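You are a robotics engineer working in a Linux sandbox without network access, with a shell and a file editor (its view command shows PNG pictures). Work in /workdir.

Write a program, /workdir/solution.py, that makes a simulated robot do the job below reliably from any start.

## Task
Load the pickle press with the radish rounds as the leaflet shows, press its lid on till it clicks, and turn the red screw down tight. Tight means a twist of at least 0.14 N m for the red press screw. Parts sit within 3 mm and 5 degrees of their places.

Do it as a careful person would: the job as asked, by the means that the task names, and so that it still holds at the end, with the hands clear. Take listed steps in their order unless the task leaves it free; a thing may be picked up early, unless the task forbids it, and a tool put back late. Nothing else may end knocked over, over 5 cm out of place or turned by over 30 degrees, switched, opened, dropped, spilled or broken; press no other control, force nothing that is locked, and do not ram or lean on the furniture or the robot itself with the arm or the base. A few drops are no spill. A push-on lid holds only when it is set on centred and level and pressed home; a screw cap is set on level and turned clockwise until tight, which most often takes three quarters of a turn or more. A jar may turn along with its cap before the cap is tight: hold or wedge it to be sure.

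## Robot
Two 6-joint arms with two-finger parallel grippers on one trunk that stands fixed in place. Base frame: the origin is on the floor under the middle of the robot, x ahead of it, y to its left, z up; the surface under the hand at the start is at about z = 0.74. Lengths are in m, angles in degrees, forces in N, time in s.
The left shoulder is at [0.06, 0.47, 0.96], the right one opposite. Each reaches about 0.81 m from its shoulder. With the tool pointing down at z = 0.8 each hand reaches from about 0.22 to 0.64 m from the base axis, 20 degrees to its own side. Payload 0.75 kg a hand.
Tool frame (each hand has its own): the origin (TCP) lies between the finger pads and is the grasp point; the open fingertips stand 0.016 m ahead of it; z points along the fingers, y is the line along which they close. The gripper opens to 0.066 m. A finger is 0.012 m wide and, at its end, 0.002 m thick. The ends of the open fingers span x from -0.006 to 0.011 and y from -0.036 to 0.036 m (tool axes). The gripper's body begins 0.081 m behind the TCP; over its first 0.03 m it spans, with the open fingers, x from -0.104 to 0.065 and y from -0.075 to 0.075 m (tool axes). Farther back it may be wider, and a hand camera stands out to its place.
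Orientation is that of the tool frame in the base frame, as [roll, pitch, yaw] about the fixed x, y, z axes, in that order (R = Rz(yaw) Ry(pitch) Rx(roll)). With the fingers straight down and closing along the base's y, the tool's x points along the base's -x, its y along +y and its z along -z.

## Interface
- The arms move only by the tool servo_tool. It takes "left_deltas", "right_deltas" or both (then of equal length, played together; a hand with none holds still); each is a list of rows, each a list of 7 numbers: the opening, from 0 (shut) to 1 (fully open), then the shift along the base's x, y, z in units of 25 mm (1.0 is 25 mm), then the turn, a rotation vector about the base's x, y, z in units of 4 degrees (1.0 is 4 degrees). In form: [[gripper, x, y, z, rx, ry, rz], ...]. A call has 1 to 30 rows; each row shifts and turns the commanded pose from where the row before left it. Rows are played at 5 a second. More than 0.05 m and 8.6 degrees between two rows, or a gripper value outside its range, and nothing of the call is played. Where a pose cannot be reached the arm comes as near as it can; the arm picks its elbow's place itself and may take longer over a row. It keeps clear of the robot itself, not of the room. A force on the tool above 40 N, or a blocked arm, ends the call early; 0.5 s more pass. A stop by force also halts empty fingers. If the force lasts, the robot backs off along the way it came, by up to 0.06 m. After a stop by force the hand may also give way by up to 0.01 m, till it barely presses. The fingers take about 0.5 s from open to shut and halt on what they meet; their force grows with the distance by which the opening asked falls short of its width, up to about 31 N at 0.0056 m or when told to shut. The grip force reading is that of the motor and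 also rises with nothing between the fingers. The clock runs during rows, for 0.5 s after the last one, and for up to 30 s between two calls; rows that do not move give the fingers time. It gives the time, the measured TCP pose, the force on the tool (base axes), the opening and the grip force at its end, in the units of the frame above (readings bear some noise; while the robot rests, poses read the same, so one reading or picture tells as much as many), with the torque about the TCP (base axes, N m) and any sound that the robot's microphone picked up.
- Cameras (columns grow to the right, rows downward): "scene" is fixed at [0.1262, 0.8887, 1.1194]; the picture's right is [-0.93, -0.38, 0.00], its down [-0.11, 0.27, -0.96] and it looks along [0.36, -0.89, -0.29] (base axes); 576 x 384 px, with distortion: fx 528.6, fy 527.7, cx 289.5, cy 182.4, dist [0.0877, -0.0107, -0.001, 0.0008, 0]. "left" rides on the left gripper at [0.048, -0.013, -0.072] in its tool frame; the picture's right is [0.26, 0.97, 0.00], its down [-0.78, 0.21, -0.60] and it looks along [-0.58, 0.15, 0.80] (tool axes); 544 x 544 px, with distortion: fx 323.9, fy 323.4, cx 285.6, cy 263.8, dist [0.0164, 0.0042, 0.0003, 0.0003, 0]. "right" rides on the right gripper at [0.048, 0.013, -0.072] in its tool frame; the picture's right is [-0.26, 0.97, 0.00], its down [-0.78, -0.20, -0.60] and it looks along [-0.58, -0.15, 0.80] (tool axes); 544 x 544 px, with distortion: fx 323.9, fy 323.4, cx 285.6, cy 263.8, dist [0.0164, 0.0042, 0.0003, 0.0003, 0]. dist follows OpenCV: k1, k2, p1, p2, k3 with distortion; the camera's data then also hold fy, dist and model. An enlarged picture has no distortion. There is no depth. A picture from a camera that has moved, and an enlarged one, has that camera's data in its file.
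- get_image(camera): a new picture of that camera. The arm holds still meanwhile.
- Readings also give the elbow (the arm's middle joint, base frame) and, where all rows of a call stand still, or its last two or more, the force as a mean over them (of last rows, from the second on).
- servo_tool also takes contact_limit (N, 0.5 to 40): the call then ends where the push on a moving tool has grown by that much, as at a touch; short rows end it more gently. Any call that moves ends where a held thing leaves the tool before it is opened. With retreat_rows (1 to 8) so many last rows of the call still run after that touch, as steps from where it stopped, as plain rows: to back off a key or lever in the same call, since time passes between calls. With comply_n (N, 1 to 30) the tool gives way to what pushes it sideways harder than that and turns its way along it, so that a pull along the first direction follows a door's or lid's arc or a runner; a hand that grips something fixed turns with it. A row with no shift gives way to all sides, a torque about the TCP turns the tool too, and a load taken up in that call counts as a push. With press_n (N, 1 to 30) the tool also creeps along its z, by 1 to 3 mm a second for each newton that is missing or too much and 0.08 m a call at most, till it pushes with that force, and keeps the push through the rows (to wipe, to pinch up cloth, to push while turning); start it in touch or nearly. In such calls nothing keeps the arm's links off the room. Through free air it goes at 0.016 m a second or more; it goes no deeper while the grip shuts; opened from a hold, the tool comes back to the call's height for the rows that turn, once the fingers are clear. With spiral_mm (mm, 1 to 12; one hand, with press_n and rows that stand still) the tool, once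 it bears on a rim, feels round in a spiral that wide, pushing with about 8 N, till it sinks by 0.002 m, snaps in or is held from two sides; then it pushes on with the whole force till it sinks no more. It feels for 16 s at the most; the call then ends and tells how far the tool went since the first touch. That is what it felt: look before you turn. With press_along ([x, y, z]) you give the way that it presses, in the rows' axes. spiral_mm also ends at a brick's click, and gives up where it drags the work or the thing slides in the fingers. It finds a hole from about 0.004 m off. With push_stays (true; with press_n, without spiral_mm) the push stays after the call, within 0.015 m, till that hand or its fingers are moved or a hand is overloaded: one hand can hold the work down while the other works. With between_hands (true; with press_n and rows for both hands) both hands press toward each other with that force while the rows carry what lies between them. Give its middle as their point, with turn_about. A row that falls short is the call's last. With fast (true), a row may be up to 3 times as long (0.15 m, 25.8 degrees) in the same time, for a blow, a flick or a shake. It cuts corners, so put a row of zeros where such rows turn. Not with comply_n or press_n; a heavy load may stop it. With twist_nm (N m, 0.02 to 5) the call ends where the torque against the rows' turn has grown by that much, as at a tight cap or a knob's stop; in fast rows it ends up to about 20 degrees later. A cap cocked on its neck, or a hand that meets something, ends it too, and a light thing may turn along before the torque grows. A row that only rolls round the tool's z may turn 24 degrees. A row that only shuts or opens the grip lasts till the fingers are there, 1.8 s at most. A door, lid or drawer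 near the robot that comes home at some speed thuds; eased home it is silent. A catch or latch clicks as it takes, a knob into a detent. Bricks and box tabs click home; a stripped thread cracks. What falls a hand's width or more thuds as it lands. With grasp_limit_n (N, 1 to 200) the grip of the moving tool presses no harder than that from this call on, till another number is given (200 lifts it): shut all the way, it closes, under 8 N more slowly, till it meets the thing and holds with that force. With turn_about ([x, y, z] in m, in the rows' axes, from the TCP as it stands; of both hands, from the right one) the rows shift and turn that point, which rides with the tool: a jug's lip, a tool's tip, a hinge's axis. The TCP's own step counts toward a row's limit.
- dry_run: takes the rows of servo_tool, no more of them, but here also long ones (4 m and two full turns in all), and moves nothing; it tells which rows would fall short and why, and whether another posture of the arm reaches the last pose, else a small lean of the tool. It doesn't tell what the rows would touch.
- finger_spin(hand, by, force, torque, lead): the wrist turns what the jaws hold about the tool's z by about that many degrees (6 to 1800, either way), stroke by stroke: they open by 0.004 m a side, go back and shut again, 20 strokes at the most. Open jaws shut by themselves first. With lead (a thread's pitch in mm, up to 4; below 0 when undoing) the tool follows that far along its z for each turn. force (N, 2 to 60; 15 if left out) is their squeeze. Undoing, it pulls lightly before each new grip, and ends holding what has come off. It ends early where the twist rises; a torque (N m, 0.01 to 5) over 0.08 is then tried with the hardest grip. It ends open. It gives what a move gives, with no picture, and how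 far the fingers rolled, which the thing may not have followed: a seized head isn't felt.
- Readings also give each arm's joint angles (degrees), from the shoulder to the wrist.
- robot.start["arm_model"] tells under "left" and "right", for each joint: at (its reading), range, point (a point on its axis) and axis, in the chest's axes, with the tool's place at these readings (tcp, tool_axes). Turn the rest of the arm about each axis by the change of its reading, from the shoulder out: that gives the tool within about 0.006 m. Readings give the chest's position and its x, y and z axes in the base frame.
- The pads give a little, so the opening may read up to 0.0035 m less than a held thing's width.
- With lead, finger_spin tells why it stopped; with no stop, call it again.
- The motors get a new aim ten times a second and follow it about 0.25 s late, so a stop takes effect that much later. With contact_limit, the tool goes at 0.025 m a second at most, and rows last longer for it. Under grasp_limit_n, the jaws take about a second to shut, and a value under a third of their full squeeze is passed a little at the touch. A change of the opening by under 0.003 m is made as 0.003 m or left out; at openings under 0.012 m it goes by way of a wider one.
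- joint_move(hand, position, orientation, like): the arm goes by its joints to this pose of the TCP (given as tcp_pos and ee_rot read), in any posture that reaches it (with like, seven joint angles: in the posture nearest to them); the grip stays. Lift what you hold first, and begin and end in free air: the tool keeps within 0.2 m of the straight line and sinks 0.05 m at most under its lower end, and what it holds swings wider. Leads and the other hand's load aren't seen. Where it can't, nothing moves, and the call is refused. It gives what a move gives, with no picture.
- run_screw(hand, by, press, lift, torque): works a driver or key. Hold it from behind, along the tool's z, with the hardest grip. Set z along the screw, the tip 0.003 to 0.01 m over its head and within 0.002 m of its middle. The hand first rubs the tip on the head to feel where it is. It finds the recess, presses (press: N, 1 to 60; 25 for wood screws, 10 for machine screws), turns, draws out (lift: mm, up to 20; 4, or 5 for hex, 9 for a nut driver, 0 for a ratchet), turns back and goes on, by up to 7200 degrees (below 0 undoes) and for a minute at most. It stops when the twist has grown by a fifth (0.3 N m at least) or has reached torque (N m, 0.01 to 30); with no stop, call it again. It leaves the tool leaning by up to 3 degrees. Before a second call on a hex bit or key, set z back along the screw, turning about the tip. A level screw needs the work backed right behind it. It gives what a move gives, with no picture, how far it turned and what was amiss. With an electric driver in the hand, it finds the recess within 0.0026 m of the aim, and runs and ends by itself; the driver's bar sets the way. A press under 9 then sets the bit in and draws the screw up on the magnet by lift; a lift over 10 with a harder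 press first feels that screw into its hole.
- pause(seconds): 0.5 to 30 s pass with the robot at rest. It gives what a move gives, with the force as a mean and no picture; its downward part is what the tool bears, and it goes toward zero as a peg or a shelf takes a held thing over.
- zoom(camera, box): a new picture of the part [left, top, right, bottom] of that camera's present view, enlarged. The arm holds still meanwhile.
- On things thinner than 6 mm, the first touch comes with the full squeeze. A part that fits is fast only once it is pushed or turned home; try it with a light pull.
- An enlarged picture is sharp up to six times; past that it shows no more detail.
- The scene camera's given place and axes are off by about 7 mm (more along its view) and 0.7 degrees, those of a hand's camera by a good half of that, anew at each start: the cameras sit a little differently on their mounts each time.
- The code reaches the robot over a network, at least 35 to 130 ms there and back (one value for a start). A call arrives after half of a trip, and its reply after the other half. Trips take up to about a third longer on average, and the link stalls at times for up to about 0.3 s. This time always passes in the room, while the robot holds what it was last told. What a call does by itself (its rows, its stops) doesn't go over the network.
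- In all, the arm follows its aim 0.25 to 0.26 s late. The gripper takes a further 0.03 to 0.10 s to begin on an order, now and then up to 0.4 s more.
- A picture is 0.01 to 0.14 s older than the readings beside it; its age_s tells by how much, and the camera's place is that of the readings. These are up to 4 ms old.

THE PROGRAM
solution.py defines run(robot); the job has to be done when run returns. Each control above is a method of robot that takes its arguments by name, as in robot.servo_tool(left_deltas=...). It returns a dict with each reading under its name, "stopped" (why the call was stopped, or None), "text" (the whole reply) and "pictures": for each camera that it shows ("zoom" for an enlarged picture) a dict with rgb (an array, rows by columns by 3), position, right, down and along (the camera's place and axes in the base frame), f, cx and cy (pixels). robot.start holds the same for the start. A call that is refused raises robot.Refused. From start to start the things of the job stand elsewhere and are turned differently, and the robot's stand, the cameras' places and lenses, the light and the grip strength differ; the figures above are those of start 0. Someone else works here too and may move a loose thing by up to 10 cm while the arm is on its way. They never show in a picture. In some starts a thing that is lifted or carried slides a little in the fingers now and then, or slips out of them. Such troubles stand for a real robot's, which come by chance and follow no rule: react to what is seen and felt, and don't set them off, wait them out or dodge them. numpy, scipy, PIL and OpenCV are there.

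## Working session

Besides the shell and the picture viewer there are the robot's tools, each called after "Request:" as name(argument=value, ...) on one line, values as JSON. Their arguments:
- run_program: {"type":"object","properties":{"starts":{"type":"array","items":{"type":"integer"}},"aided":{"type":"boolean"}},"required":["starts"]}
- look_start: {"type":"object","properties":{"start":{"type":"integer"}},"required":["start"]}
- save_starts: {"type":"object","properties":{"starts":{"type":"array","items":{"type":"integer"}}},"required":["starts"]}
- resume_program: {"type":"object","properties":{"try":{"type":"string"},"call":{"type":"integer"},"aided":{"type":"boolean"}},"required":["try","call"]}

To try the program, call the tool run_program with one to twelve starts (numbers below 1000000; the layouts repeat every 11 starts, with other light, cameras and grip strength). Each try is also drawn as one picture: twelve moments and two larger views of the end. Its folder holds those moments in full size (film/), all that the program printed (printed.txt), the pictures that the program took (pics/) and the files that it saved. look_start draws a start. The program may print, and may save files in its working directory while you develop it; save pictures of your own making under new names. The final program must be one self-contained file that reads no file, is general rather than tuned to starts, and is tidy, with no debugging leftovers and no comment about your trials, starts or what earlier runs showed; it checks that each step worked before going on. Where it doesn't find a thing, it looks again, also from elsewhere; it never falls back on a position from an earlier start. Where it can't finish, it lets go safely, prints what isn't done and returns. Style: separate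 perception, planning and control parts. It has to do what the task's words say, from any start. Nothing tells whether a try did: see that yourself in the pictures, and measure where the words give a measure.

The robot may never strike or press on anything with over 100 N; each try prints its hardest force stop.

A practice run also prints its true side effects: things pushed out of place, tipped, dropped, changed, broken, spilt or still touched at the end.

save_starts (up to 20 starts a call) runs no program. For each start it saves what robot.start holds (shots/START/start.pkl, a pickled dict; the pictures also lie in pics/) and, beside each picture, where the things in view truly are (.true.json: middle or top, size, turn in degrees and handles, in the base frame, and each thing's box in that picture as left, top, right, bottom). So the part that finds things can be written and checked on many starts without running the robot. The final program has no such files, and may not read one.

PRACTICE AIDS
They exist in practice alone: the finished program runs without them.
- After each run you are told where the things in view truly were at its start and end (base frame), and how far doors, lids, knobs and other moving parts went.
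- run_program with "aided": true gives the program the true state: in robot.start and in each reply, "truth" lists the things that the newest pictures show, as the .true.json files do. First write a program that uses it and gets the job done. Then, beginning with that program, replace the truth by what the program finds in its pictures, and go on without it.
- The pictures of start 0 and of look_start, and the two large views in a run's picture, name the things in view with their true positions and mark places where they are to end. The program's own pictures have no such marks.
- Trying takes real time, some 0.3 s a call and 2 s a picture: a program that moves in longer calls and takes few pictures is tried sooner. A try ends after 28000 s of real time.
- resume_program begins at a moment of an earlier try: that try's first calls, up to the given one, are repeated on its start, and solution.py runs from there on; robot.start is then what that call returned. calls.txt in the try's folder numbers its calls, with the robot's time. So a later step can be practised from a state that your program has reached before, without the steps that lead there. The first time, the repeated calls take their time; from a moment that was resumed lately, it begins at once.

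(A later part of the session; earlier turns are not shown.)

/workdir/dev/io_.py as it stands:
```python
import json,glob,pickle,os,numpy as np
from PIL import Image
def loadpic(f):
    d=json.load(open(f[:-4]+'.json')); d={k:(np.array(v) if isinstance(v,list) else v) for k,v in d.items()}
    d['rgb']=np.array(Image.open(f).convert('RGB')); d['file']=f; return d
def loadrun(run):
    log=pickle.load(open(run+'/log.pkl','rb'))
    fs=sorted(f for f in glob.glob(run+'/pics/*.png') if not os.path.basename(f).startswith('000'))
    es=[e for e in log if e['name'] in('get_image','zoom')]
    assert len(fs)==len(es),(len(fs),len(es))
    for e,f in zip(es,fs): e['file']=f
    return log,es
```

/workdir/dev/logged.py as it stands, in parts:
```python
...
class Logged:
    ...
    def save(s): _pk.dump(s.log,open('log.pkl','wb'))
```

```bash
cd /workdir && cat src/g_arm.py dev/lib.py dev/logged.py dev/e3.py; cat tmp/mont.py
```

```text
# ----------------------------------------------------------------------------
# Control, part 1: an arm with soft joints
# ----------------------------------------------------------------------------
class Arm:
    """Drives one arm so that its true joints follow a path.

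    Friction holds a joint until the command leads it by a dead band, and then
    lets it go with a small jump. So the command is kept ahead by that band, fine
    corrections use as few joints as may be, and the last millimetres down are
    made by the shoulder alone, with the other joints held by their friction.
    """
    ROW = np.array([25 * MM] * 3 + [4 * DEG] * 3)
    JUMP = np.array([0.07, 0.12, 0.18, 0.14, 0.14, 0.18]) * DEG
    SHOULDER = np.eye(6)[1]

    def __init__(self, robot, world, hand):
        self.robot, self.world, self.hand = robot, world, hand
        self.chain = world.chains[hand]
        self.bands = np.array([0.25, 0.8, 0.55, 0.17, 0.2, 0.3]) * DEG
        self.read(robot.start)
        self.opening = self.width
        self.lose_command()

    def read(self, reply):
        self.reply, hand = reply, self.hand
        turned = Rotation.from_euler("xyz", reply[f"{hand}_ee_rot"], degrees=True)
        self.stated = pose(reply[f"{hand}_tcp_pos"], turned.as_matrix())
        self.width = reply[f"{hand}_width"]
        self.world.moved(hand, self.chain.solve(
            self.stated, self.chain.angles(reply[f"{hand}_joint angles"])))

    @property
    def readings(self):
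        return self.world.angles[self.hand]

    @property
    def angles(self):
        """The joints' true angles, as far as they are known."""
        return self.readings + self.world.error(self.hand)

    @property
    def pose(self):
        return self.world.frame(self.hand)

    def command_for(self, q, ways):
        """The command that rests the readings at q after the joints went those ways (-1 to 1)."""
        load = self.chain.reach(q) / 0.5
        return (q - 1.45 * DEG * load * self.SHOULDER
                + ways * self.bands * np.where(self.SHOULDER, load, 1))

    def lose_command(self):
        """The robot has set its own command; guess it, and learn it anew from the next moves."""
        self.ways, self.lessons = np.zeros(6), np.zeros(6)
        self.command = self.command_for(self.readings, self.ways)

    def learn(self, start):
        """Joints that have moved in free air show where the command is, and how wide their band."""
        moved = (self.readings - start) * np.sign(self.ways) > 0.3 * DEG
        surplus = (self.command - self.command_for(self.readings, np.sign(self.ways))) * moved
        self.bands += (0.08 * np.clip(surplus, -0.4 * DEG, 0.4 * DEG) * np.sign(self.ways)
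                       * (self.lessons > 2))
        self.lessons += moved
        self.command = self.command - surplus / np.clip(self.lessons, 1, 4)

    def row_to(self, command):
        step = offset(self.chain.forward(command), self.chain.forward(self.command))
        self.command = command
        return [min(self.opening / Gripper.OPEN, 1.0), *(step / self.ROW).tolist()]

    def still(self, count):
        return [self.row_to(self.command)] * count

    def ramp(self, command, count):
        return [self.row_to(c) for c in np.linspace(self.command, command, count + 1)[1:]]

    def play(self, rows, **options):
        """Play rows; tell why the robot stopped short, if it did."""
        for first in range(0, len(rows), 30):
            self.read(self.robot.servo_tool(
                **{f"{self.hand}_deltas": rows[first:first + 30]}, **options))
            short = [key for key in self.reply if "out of reach" in key]
            if self.reply["stopped"] or short:
                self.lose_command()
                return self.reply["stopped"] or short[0]
        return None

    def follow(self, path, free=True, **options):
        """Follow a path of true joint angles."""
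        rows, start = [], self.readings
        turned = start.copy()
        for q in np.array(path) - self.world.error(self.hand):
            going = np.abs(q - turned) > 0.12 * DEG
            self.ways = np.where(going, np.sign(q - turned), self.ways)
            turned = np.where(going, q, turned)
            rows.append(self.row_to(self.command_for(q, self.ways)))
        stopped = self.play(rows + self.still(1), **options)
        if free and not stopped:
            self.learn(start)
        return stopped

    def line_up(self, T, height, tolerance):
        """Hover so that lowering the shoulder by about that height ends at T.

        A turn counts as the shift of a point 5 cm out. Tells what miss is left.
        """
        weights = np.array([1, 1, 1, 0.05, 0.05, 0.05])
        subsets = [list(s) for count in (1, 2, 3, 4, 5)
                   for s in itertools.combinations((0, 2, 3, 4, 5), count)]
        urge = np.zeros(6)
        for attempt in range(16):
            slopes = self.chain.slopes(self.angles) * weights[:, None]
            whole = offset(T, self.pose) * weights
            lowered = np.eye(6) - np.outer(slopes[:, 1] / slopes[2, 1], np.eye(6)[2])
            miss, sideways = lowered @ whole, lowered @ slopes
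            left = np.linalg.norm(miss)
            if left < tolerance * max(1, attempt / 8) and abs(whole[2] + height) < 2 * MM:
                break
            step = np.zeros(6)
            if left >= tolerance:
                def cost(joints):
                    turn = np.linalg.lstsq(sideways[:, joints], miss, rcond=None)[0]
                    return (np.sum((sideways[:, joints] @ turn - miss) ** 2)
                            + 0.7 * np.sum((sideways * self.JUMP)[:, joints] ** 2))
                joints = min(subsets, key=cost)
                step[joints] = np.linalg.lstsq(sideways[:, joints], miss, rcond=None)[0]
            rise = whole[2] + height - slopes[2] @ step
            if abs(rise) > 1.5 * MM:
                step[1] = rise / slopes[2, 1]
            start, self.ways = self.readings, np.sign(step)
            urge *= urge * step > 0
            if self.play(self.ramp(self.command_for(start + step + urge, self.ways), 2)
                         + self.still(1)):
                break
            self.learn(start)
            stuck = (self.readings - start) * self.ways < 0.06 * DEG
            urge = (urge + 0.7 * self.JUMP * self.ways) * stuck
        return left

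    def lower(self, depth, **options):
        """Go down by the shoulder alone."""
        step = self.SHOULDER * -depth / self.chain.slopes(self.angles)[2, 1]
        self.ways = np.sign(step)
        rows = self.ramp(self.command_for(self.readings, 0.8 * self.ways), 1)
        rows += self.ramp(self.command_for(self.readings + step, self.ways),
                          1 + int(abs(depth) / (4 * MM)))
        return self.play(rows + self.still(1), **options)
import sys,pickle,json,time,glob,os
sys.path.insert(0,'/workdir/dev')
from PIL import Image
from io_ import loadpic
for f_ in sorted(glob.glob('/workdir/src/*.py')): exec(compile(open(f_).read(),f_,'exec'))
np.set_printoptions(precision=2,suppress=True,linewidth=200)
def toolT(st,h): return pose(st[h+'_tcp_pos'],Rotation.from_euler('xyz',st[h+'_ee_rot'],degrees=True).as_matrix())
def loadlog(run):
    log=pickle.load(open(run+'/log.pkl','rb'))
    fs=sorted(f for f in glob.glob(run+'/pics/*.png') if not os.path.basename(f).startswith('000'))
    es=[e for e in log if e['name'] in('get_image','zoom')]
    for e,f in zip(es,fs): e['file']=f
    return log
def chains_of(st): return {h:Chain(st['arm_model'][h],st['chest position']) for h in HANDS}
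import pickle as _pk, time as _tm
np.set_printoptions(precision=2,suppress=True,linewidth=200)
class Logged:
    def __init__(s,r):
        s._r=r; s.start=r.start; s.Refused=r.Refused; s.log=[]; s.n=0; s.tag=None
        s.log.append(s._strip(r.start,'start',{}))
    def _strip(s,r,name,k):
        e={a:b for a,b in r.items() if a!='pictures'}; e['name']=name; e['args']=k; e['n']=s.n; e['tag']=s.tag
        e['pics']={c:{a:b for a,b in p.items() if a!='rgb'} for c,p in r.get('pictures',{}).items()}
        return e
    def __getattr__(s,name):
        f=getattr(s._r,name)
        def g(**k):
            r=f(**k); s.n+=1; s.log.append(s._strip(r,name,k)); return r
        return g
    def save(s): _pk.dump(s.log,open('log.pkl','wb'))
def run(robot):
    robot=Logged(robot); out=open('out.txt','w')
    def P(*a): print(*a,file=out,flush=True)
    chains={h:Chain(robot.start['arm_model'][h],robot.start['chest position']) for h in HANDS}
    w=World(chains); arms={h:Arm(robot,w,h) for h in HANDS}
    def go(h,T,st=True):
        a=arms[h]; q=a.chain.solve(T,a.angles); assert a.chain.allows(q),q/DEG
        r=a.follow(path_between(a.chain,a.angles,q)); P(robot.n,h,'go',r,offset(a.pose,T)/sigmas(1,1),(a.angles-q)/DEG)
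        for i in range(7 if st else 0):
            m=offset(T,a.pose)
            if np.linalg.norm(m[:3])<.3*MM and np.linalg.norm(m[3:])<.3*DEG: break
            a.follow([q]); P('   ',offset(a.pose,T)/sigmas(1,1),(a.angles-q)/DEG)
    try:
        for h,s in(('right',-1),('left',1)): go(h,tool_pose([0.26,s*0.40,1.0],0),False)
        for h,s in(('right',-1),('left',1)):
            a=arms[h]
            for wd in(0.03,0.066):
                a.opening=wd; a.play(a.still(3)); robot.tag='fingers'; robot.get_image(camera=h)
            for p,b,t in (([0.33,0.22,1.0],-10,0),([0.45,0.25,1.0],-15,22),([0.46,0.10,1.0],-25,25),([0.33,0.05,1.0],-35,0),([0.45,0.3,1.0],-70,10)):
                go(h,tool_pose(np.array(p)*[1,s,1],s*b*DEG,t*DEG),False); robot.tag='survey'; robot.get_image(camera=h)
            if robot.start['left_tcp_pos'][0]==0.3795:
                T=tool_pose([0.44,s*0.08,0.92],-s*45*DEG,10*DEG); go(h,T)
                for d in([0,0,-30],[2,0,0],[0,-2,0],[0,0,-20],[-1,1,0],[0,0,-5],[0,0,30],[30,0,0]):
                    T=pose(T[:3,3]+np.array(d)*MM,T[:3,:3]); P('step',d); go(h,T)
                if s==1:
                    go(h,tool_pose([0.55,0.05,1.02],-10*DEG,60*DEG),False); robot.tag='leaf'; robot.get_image(camera=h)
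                    for b in itertools.product((100,190,280,370),(60,150,240)): robot.zoom(camera=h,box=[b[0],b[1],b[0]+130,b[1]+130])
            go(h,tool_pose([0.26,s*0.40,1.0],0),False)
    finally: robot.save()
import sys
from PIL import Image, ImageDraw
def mont(files,out,cols=3,scale=1.0):
    ims=[Image.open(f).convert('RGB') for f in files]
    ims=[i.resize((int(i.width*scale),int(i.height*scale)),Image.LANCZOS) for i in ims]
    w=max(i.width for i in ims);h=max(i.height for i in ims)
    rows=(len(ims)+cols-1)//cols
    W=Image.new('RGB',(w*cols,h*rows))
    for k,i in enumerate(ims):
        d=ImageDraw.Draw(i); t='/'.join(files[k].split('/')[-3::2]); d.rectangle([0,0,6*len(t)+4,12],fill='black'); d.text((2,0),t,fill='yellow')
        W.paste(i,(w*(k%cols),h*(k//cols)))
    W.save(out)
if __name__=='__main__':
    mont(sys.argv[4:],sys.argv[1],int(sys.argv[2]),float(sys.argv[3]))
```

```bash
cd /workdir && ls runs/006_start0/pics/*.png | tr '\n' ' '; echo; python3 tmp/mont.py tmp/m.png 4 0.8 $(ls runs/006_start0/pics/*zoom.png); cat dev/io_.py; cat dev/cal1.py | head -60
```

```text
runs/006_start0/pics/000_left.png runs/006_start0/pics/000_right.png runs/006_start0/pics/000_scene.png runs/006_start0/pics/005_right.png runs/006_start0/pics/007_right.png runs/006_start0/pics/010_right.png runs/006_start0/pics/012_right.png runs/006_start0/pics/014_right.png runs/006_start0/pics/017_right.png runs/006_start0/pics/019_right.png runs/006_start0/pics/108_left.png runs/006_start0/pics/110_left.png runs/006_start0/pics/113_left.png runs/006_start0/pics/115_left.png runs/006_start0/pics/117_left.png runs/006_start0/pics/120_left.png runs/006_start0/pics/122_left.png runs/006_start0/pics/205_left.png runs/006_start0/pics/206_zoom.png runs/006_start0/pics/207_zoom.png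 runs/006_start0/pics/208_zoom.png runs/006_start0/pics/209_zoom.png runs/006_start0/pics/210_zoom.png runs/006_start0/pics/211_zoom.png runs/006_start0/pics/212_zoom.png runs/006_start0/pics/213_zoom.png runs/006_start0/pics/214_zoom.png runs/006_start0/pics/215_zoom.png runs/006_start0/pics/216_zoom.png runs/006_start0/pics/217_zoom.png 
import json,glob,pickle,os,numpy as np
from PIL import Image
def loadpic(f):
    d=json.load(open(f[:-4]+'.json')); d={k:(np.array(v) if isinstance(v,list) else v) for k,v in d.items()}
    d['rgb']=np.array(Image.open(f).convert('RGB')); d['file']=f; return d
def loadrun(run):
    log=pickle.load(open(run+'/log.pkl','rb'))
    fs=sorted(f for f in glob.glob(run+'/pics/*.png') if not os.path.basename(f).startswith('000'))
    es=[e for e in log if e['name'] in('get_image','zoom')]
    assert len(fs)==len(es),(len(fs),len(es))
    for e,f in zip(es,fs): e['file']=f
    return log,es
exec(open('dev/base.py').read()); PIXEL_SHIFT=0.5
for f in('src/a_geometry.py','src/c_vision.py','dev/shapes0.py'): exec(open(f).read())
S=make(G0); FG={s:finger(G0,s) for s in(1,-1)}
OB={'lid':('lid',0.455,0.261,0.74,-86),'plate':('plate',0.314,0.222,0.74,-88),'rack':('rack',0.31,0.095,0.74,-88),'tub':('tub',0.442,0.082,0.74,-90),'r1':('radish',0.576,0.023,0.74,0),'r2':('radish',0.58,-0.048,0.74,0),'r3':('radish',0.408,-0.05,0.748,0)}
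W={k:pose(v[1:4],rz(v[4]*DEG)) for k,v in OB.items()}; SH={k:v[0] for k,v in OB.items()}
ax=np.array([np.cos(-6*DEG),np.sin(-6*DEG),0]); W['screw']=pose(np.array([0.598,0.239,0.7615])+ax*0.012,np.array([np.cross(UP,ax),UP,ax]).T); SH['screw']='screw'
def toolT(st,h): return pose(st[h+'_tcp_pos'],Rotation.from_euler('xyz',st[h+'_ee_rot'],degrees=True).as_matrix())
def jac(f,n=6):
    T0=f(np.zeros(n)); return np.stack([offset(f(np.eye(n)[i]*1e-6),T0)/1e-6 for i in range(n)],1)
def draw(pic,fits,sc=1):
    im=cv2.resize(pic.rgb,None,fx=sc,fy=sc,interpolation=cv2.INTER_CUBIC)
    for F in fits:
        if not hasattr(F,'outline'): continue
        o=F.outline
        for p,m,sg in zip(pic.project(carry(F.T,o.shape.points[o.index])),F.match,o.signed):
            cv2.circle(im,tuple(np.round(((p+.5)*sc-.5)*8).astype(int)),7,((0,255,0) if sg else (0,0,255)) if m>0.25 else ((255,0,0) if sg else (255,128,255)),-1,cv2.LINE_AA,3)
        for p in pic.project(carry(F.T,o.shape.dots[F.dot_index])): cv2.circle(im,tuple(np.round(((p+.5)*sc-.5)*8).astype(int)),10,(0,255,255),-1,cv2.LINE_AA,3)
    return im
def solve(pic,h,st,C0=None,P0=None):
    C=pic.stated.copy() if C0 is None else C0
    P=np.diag(([8e-3]*3+[2.5*DEG]*3) if h!='scene' else [7e-3]*3+[0.7*DEG]*3)**2 if P0 is None else P0
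    fits={}; fs=np.zeros((0,3,3))
    if h!='scene':
        Tt=inverse(pic.stated)@toolT(st,h); w=st[h+'_width']/2
        for s in(1,-1):
            F=Fit(pic,FG[s],Tt@pose([0,s*w,0]),np.diag([2e-3]*3+[.5*DEG]*3)**2,np.zeros((0,3,3))); fits['f%d'%s]=F
            fs=np.concatenate([fs,carry(F.T,FG[s].triangles)])
    todo=list(W)
    for rep in range(2):
      vis={k:pic.shows(carry(inverse(C)@W[k],S[SH[k]].points)).mean()*{'lid':3,'plate':2.5,'rack':2,'tub':1.5}.get(k,1) for k in todo}
      for k in sorted(todo,key=lambda k:-vis[k]):
        rel=lambda d,C=C:inverse(nudged(C,d))@W[k]
        J=jac(rel); fl=np.diag([.6e-3]*3+[.4*DEG]*3)**2
        scr=np.concatenate([fs]+[carry(inverse(C)@W[j],S[SH[j]].triangles) for j in W if j!=k])
        F=Fit(pic,S[SH[k]],rel(np.zeros(6)),J@P@J.T+fl*4,scr); fits[k]=F
        if F.share>0.55 and F.count>20:
            A=np.linalg.inv(np.eye(6)+F.information@fl); L=A@F.information; eta=A@F.pull; d=np.zeros(6)
            for it in range(3):
                J=jac(lambda e:rel(d+e)); r=offset(rel(d),F.T); Hh=J.T@L@J+np.linalg.inv(P)
                d=d+np.linalg.solve(Hh,J.T@(eta-L@r)-np.linalg.solve(P,d))
            C=nudged(C,d); P=np.linalg.inv(Hh); todo.remove(k); F.ok=True
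    return C,P,fits
if __name__=='__main__':
    res=[]; ims=[]
    for run in sys.argv[1:]:
        log,es=loadrun(run); lastC={}
        for e in es:
            h=e['args']['camera']
            if e['tag'] in('finger','fingers','leaf'): continue
            pic=Picture(loadpic(e['file'])); t=time.time()
            C,P,fits=solve(pic,h,e['state'],*(lastC[h] if e['name']=='zoom' else ()))
            if e['name']!='zoom': lastC[h]=(C,P+np.diag([1e-3]*3+[.2*DEG]*3)**2)
            o=offset(C,pic.stated); print(e['file'][5:],(o[:3]*1e3).round(1),(o[3:]/DEG).round(1),' '.join(f'{k}:{F.share:.2f}' for k,F in fits.items() if F.count),'%.1fs'%(time.time()-t))
            res.append((run,e,C,P)); ims.append(draw(pic,fits.values()))
    pickle.dump(res,open('tmp/cal1.pkl','wb'))
    for k in range(0,len(ims),12):
        b=ims[k:k+12]; b+=[b[0]*0]*(12-len(b)); Image.fromarray(np.vstack([np.hstack(b[i:i+4]) for i in(0,4,8)])).save(f'tmp/c{k//12}.png')
```

View /workdir/start0/pics/000_scene.png

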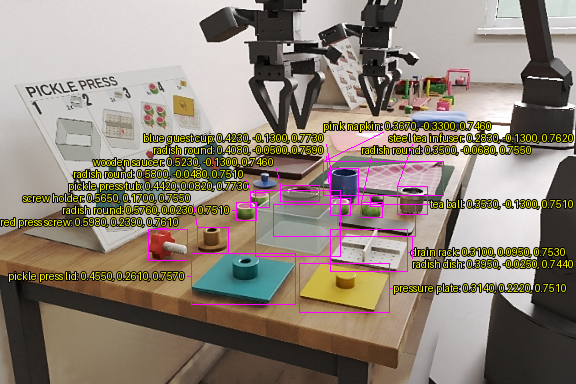

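View /workdir/tmp/m.png

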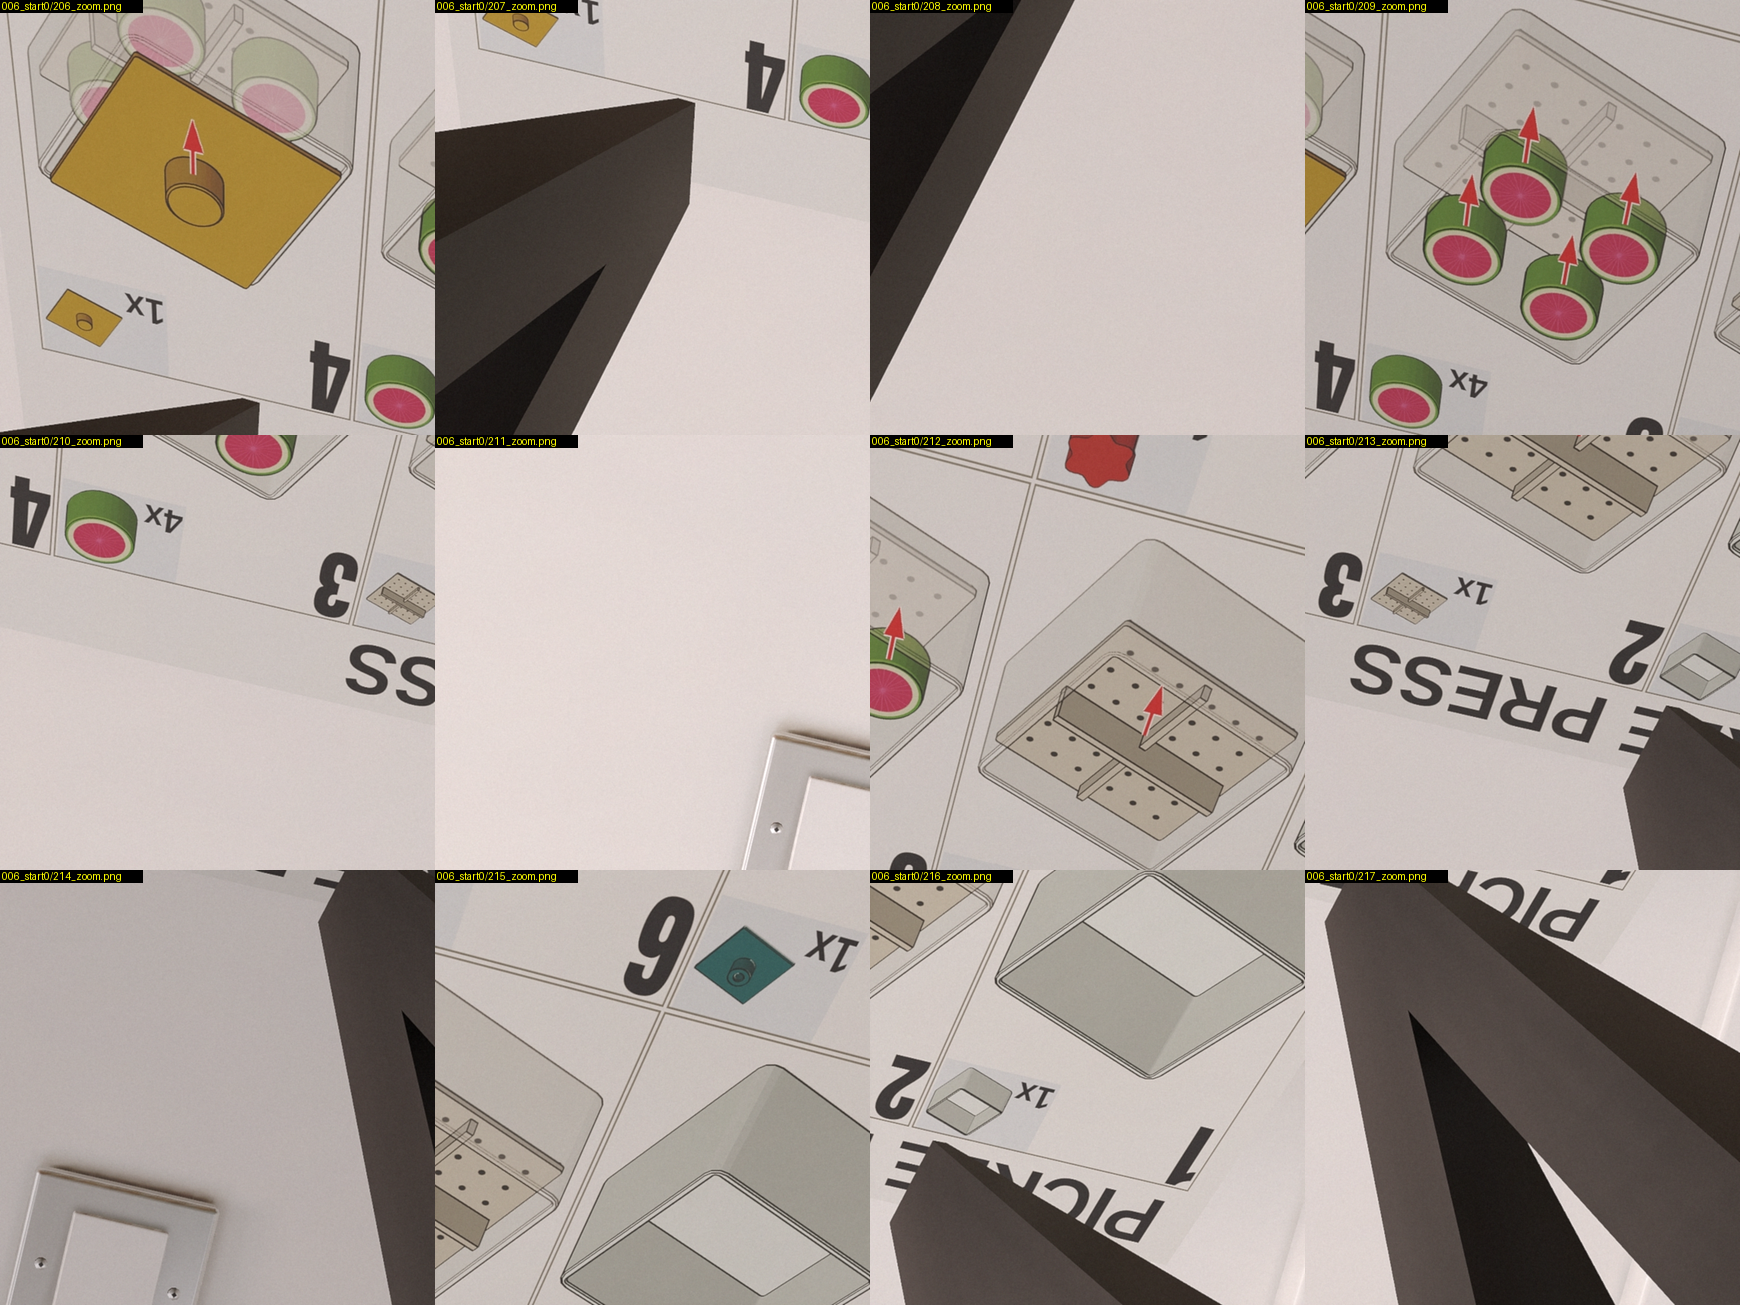

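```bash
cd /workdir && python3 -c "
from PIL import Image
im=Image.open('runs/006_start0/pics/209_zoom.png'); print(im.size); im.crop((80,0,544,480)).resize((1392,1440),Image.BICUBIC).save('tmp/m.png')"; cat runs/006_start0/pics/209_zoom.json; cat start0/pics/000_scene.json | head -c 600; ls start0 start0/pics; cat shots/0/pics/000_scene.true.json | head -c 3000
```

```text
(544, 544)
{"position": [0.4647, 0.0499, 1.0056], "right": [0.0367, 0.9754, -0.2175], "down": [-0.0892, 0.22, 0.9715], "along": [0.9954, -0.0163, 0.0951], "f": 1358.2, "cx": 399.8, "cy": 851.7, "age_s": 0.035}{"position": [0.1262, 0.8887, 1.1194], "right": [-0.9267, -0.3758, 0.0], "down": [-0.1104, 0.2723, -0.9559], "along": [0.3592, -0.8858, -0.2938], "f": 528.6, "cx": 289.5, "cy": 182.4, "fy": 527.7, "dist": [0.0877, -0.0107, -0.001, 0.0008, 0], "model": "radial", "age_s": 0.06}start0:
pics

start0/pics:
000_left.json
000_left.png
000_right.json
000_right.png
000_scene.json
000_scene.png
{"time_s": 0.0, "things": [{"name": "pickle press tub", "centre": [0.442, 0.082, 0.773], "size": [0.116, 0.116, 0.066], "yaw": -90.0, "tilt": 0, "foot_top_z": [0.74, 0.806], "box": [255, 190, 340, 256]}, {"name": "drain rack", "centre": [0.31, 0.095, 0.753], "size": [0.106, 0.106, 0.025], "yaw": -88.0, "tilt": 0, "foot_top_z": [0.74, 0.765], "box": [330, 229, 407, 271]}, {"name": "pressure plate", "centre": [0.314, 0.222, 0.751], "size": [0.105, 0.105, 0.022], "yaw": -88.0, "tilt": 0, "foot_top_z": [0.74, 0.762], "box": [299, 263, 389, 312]}, {"name": "radish round", "centre": [0.35, -0.068, 0.755], "size": [0.039, 0.039, 0.022], "yaw": -105.0, "tilt": 15, "foot_top_z": [0.738, 0.772], "box": [361, 202, 382, 217]}, {"name": "radish round", "centre": [0.576, 0.023, 0.751], "size": [0.039, 0.039, 0.022], "yaw": 79.0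, "tilt": 0, "foot_top_z": [0.74, 0.762], "box": [236, 202, 256, 220]}, {"name": "radish round", "centre": [0.408, -0.05, 0.759], "size": [0.039, 0.039, 0.022], "yaw": -90.0, "tilt": 0, "foot_top_z": [0.748, 0.77], "box": [330, 198, 350, 215]}, {"name": "radish round", "centre": [0.58, -0.048, 0.751], "size": [0.039, 0.039, 0.022], "yaw": 79.0, "tilt": 0, "foot_top_z": [0.74, 0.762], "box": [250, 192, 269, 207]}, {"name": "pickle press lid", "centre": [0.455, 0.261, 0.757], "size": [0.116, 0.116, 0.034], "yaw": -86.0, "tilt": 0, "foot_top_z": [0.74, 0.774], "box": [191, 253, 295, 304]}, {"name": "red press screw", "centre": [0.598, 0.239, 0.761], "size": [0.048, 0.043, 0.056], "yaw": 84.0, "tilt": 90, "foot_top_z": [0.74, 0.783], "box": [148, 229, 187, 260]}, {"name": "steel tea infuser", "centre": [0.283, -0.13, 0.762], "size": [0.056, 0.055, 0.044], "yaw": -90.0, "tilt": 0, "foot_top_z": [0.74, 0.784], "box": [397, 186, 427, 214]}, {"name": "tea ball", "centre": [0.353, -0.13, 0.751], "size": [0.028, 0.028, 0.023], "yaw": -90.0, "tilt": 0, "foot_top_z": [0.74, 0.763], "box": [370, 195, 383, 206]}, {"name": "radish dish", "centre": [0.395, -0.025, 0.744], "size": [0.054, 0.27, 0.008], "yaw": -90.0, "tilt": 0, "foot_top_z": [0.74, 0.748], "box": [273, 204, 415, 236]}, {"name": "blue guest cup", "centre": [0.423, -0.13, 0.773], "size": [0.056, 0.056, 0.066], "yaw": -90.0, "tilt": 0, "foot_top_z": [0.74, 0.806], "box": [330, 168, 358, 204]}, {"name": "wooden saucer", "centre": [0.523, -0.13, 0.746], "size": [0.084, 0.084, 0.012], "yaw": -90.0, "tilt": 0, "foot_top_z": [0.74, 0.752], "box": [280, 185, 319, 201]}, {"name": "screw holder", "centre": [0.565, 0.17, 0.755], "size": [0.052, 0.052, 0.03], "yaw": -90.0, "tilt": 0, "foot_top_z": [0.74, 0.77], "box": [197, 227, 228,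 253]}, {"name": "pink napkin", "centre": [0.367, -0.33, 0.746], "corners": [[0.253, -0.239, 0.744], [0.266, -0.483, 0.753], [0.505, -0.31, 0.752], [0.502, -0.224, 0.744]], "top_z": 0.76, "own_corners": [[0.253, -0.239, 0.744], [0.266, -0.483, 0.753], [0.369, -0.256, 0.745], [0.502, -0.224, 0.744]], "lies_open": 0.66, "box": [323, 161, 443, 195]}]}
```

View /workdir/tmp/m.png

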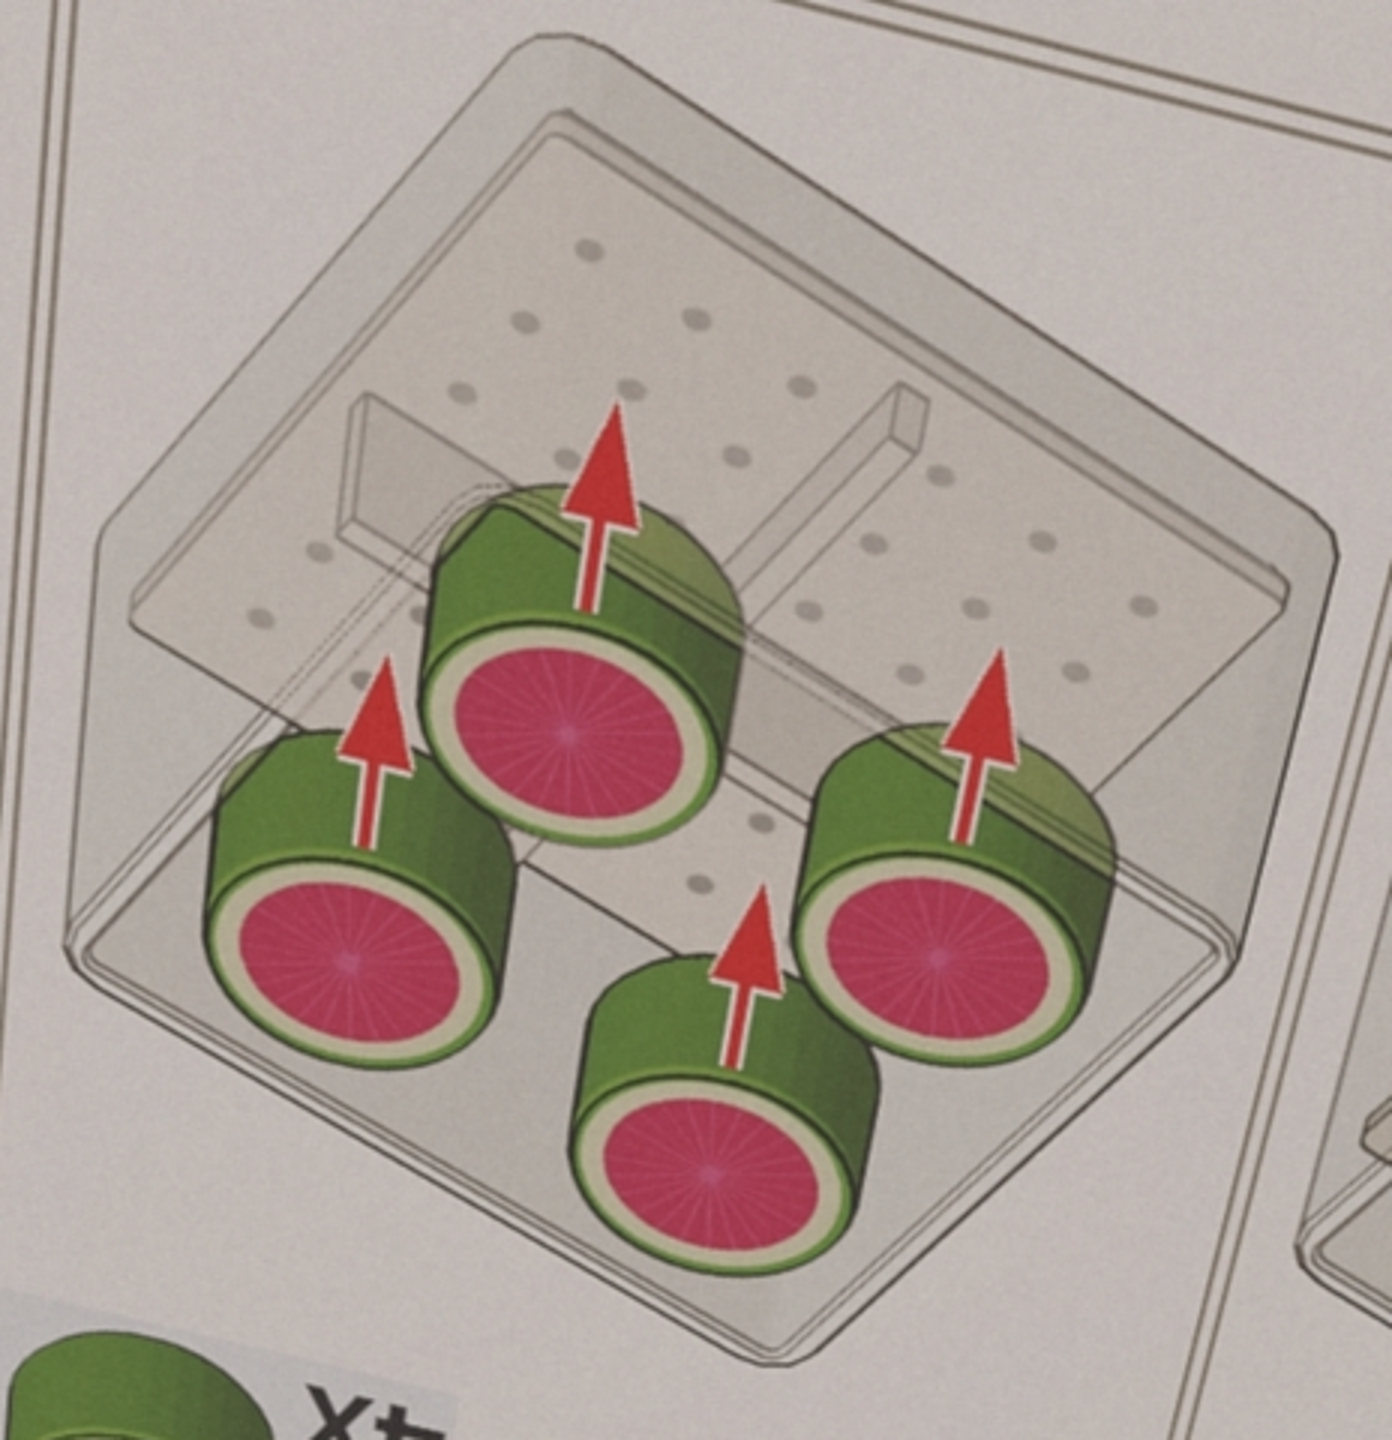

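```bash
cd /workdir && python3 -c "
import numpy as np,cv2
d={(590,250):(40,40),(696,319):(25,40),(802,386):(10,40),(940,475):(-10,40),(1042,541):(-25,40),(1143,606):(-40,40),(525,322):(40,25),(461,392):(40,10),(319,552):(40,-25),(260,618):(40,-40),(631,389):(25,25),(736,456):(10,25),(874,543):(-10,25),(975,608):(-25,25),(1076,672):(-40,25),(808,610):(-10,10),(909,674):(-25,10),(761,822):(-25,-25),(700,884):(-25,-40)}
a=np.array(list(d),float);b=np.array(list(d.values()),float)
H,_=cv2.findHomography(a,b)
f=lambda p:cv2.perspectiveTransform(np.array(p,float)[None],H)[0]
print(np.abs(f(a)-b).max())
r=f([(568,735),(938,957),(348,961),(710,1174)]);print(r-r.mean(0), r.mean(0))
print('rim inner',f([(500,505),(1216,950),(90,957),(775,1349)]))
print('rack corners',f([(553,132),(1283,607),(132,620)]))
print('tall rib foot',f([(367,393),(352,405)]),'top',f([(357,520),(341,537)]))
print('low rib foot',f([(900,383),(929,400)]),'top',f([(890,437),(917,455)]))
"; python3 tmp/mont.py tmp/m.png 4 0.85 runs/006_start0/pics/{005,010,012,014,017,019,108,113,115,117,120,122}_*.png
```

```text
0.09201358835603202
[[ 27.80466598  27.64250447]
 [-28.01389578  28.20815386]
 [ 28.16518982 -27.87513826]
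 [-27.95596001 -27.97552008]] [-26.70199535 -57.22194562]
rim inner [[  27.2737525    -2.33176932]
 [ -80.24966438   -2.24355259]
 [  26.9264674  -109.04874348]
 [ -79.64812695 -108.44484726]]
rack corners [[ 52.33583007  52.18568812]
 [-52.75494456  52.01672697]
 [ 51.77164401 -51.86934879]]
tall rib foot [[48.4981286   1.73748694]
 [48.89932354 -1.23085437]] top [[ 39.12269005 -17.0545155 ]
 [ 39.19334614 -20.91737108]]
low rib foot [[ 1.53425832 48.8074733 ]
 [-2.49363468 49.0402297 ]] top [[-2.191696   40.8102273 ]
 [-6.16250884 40.72551724]]
```

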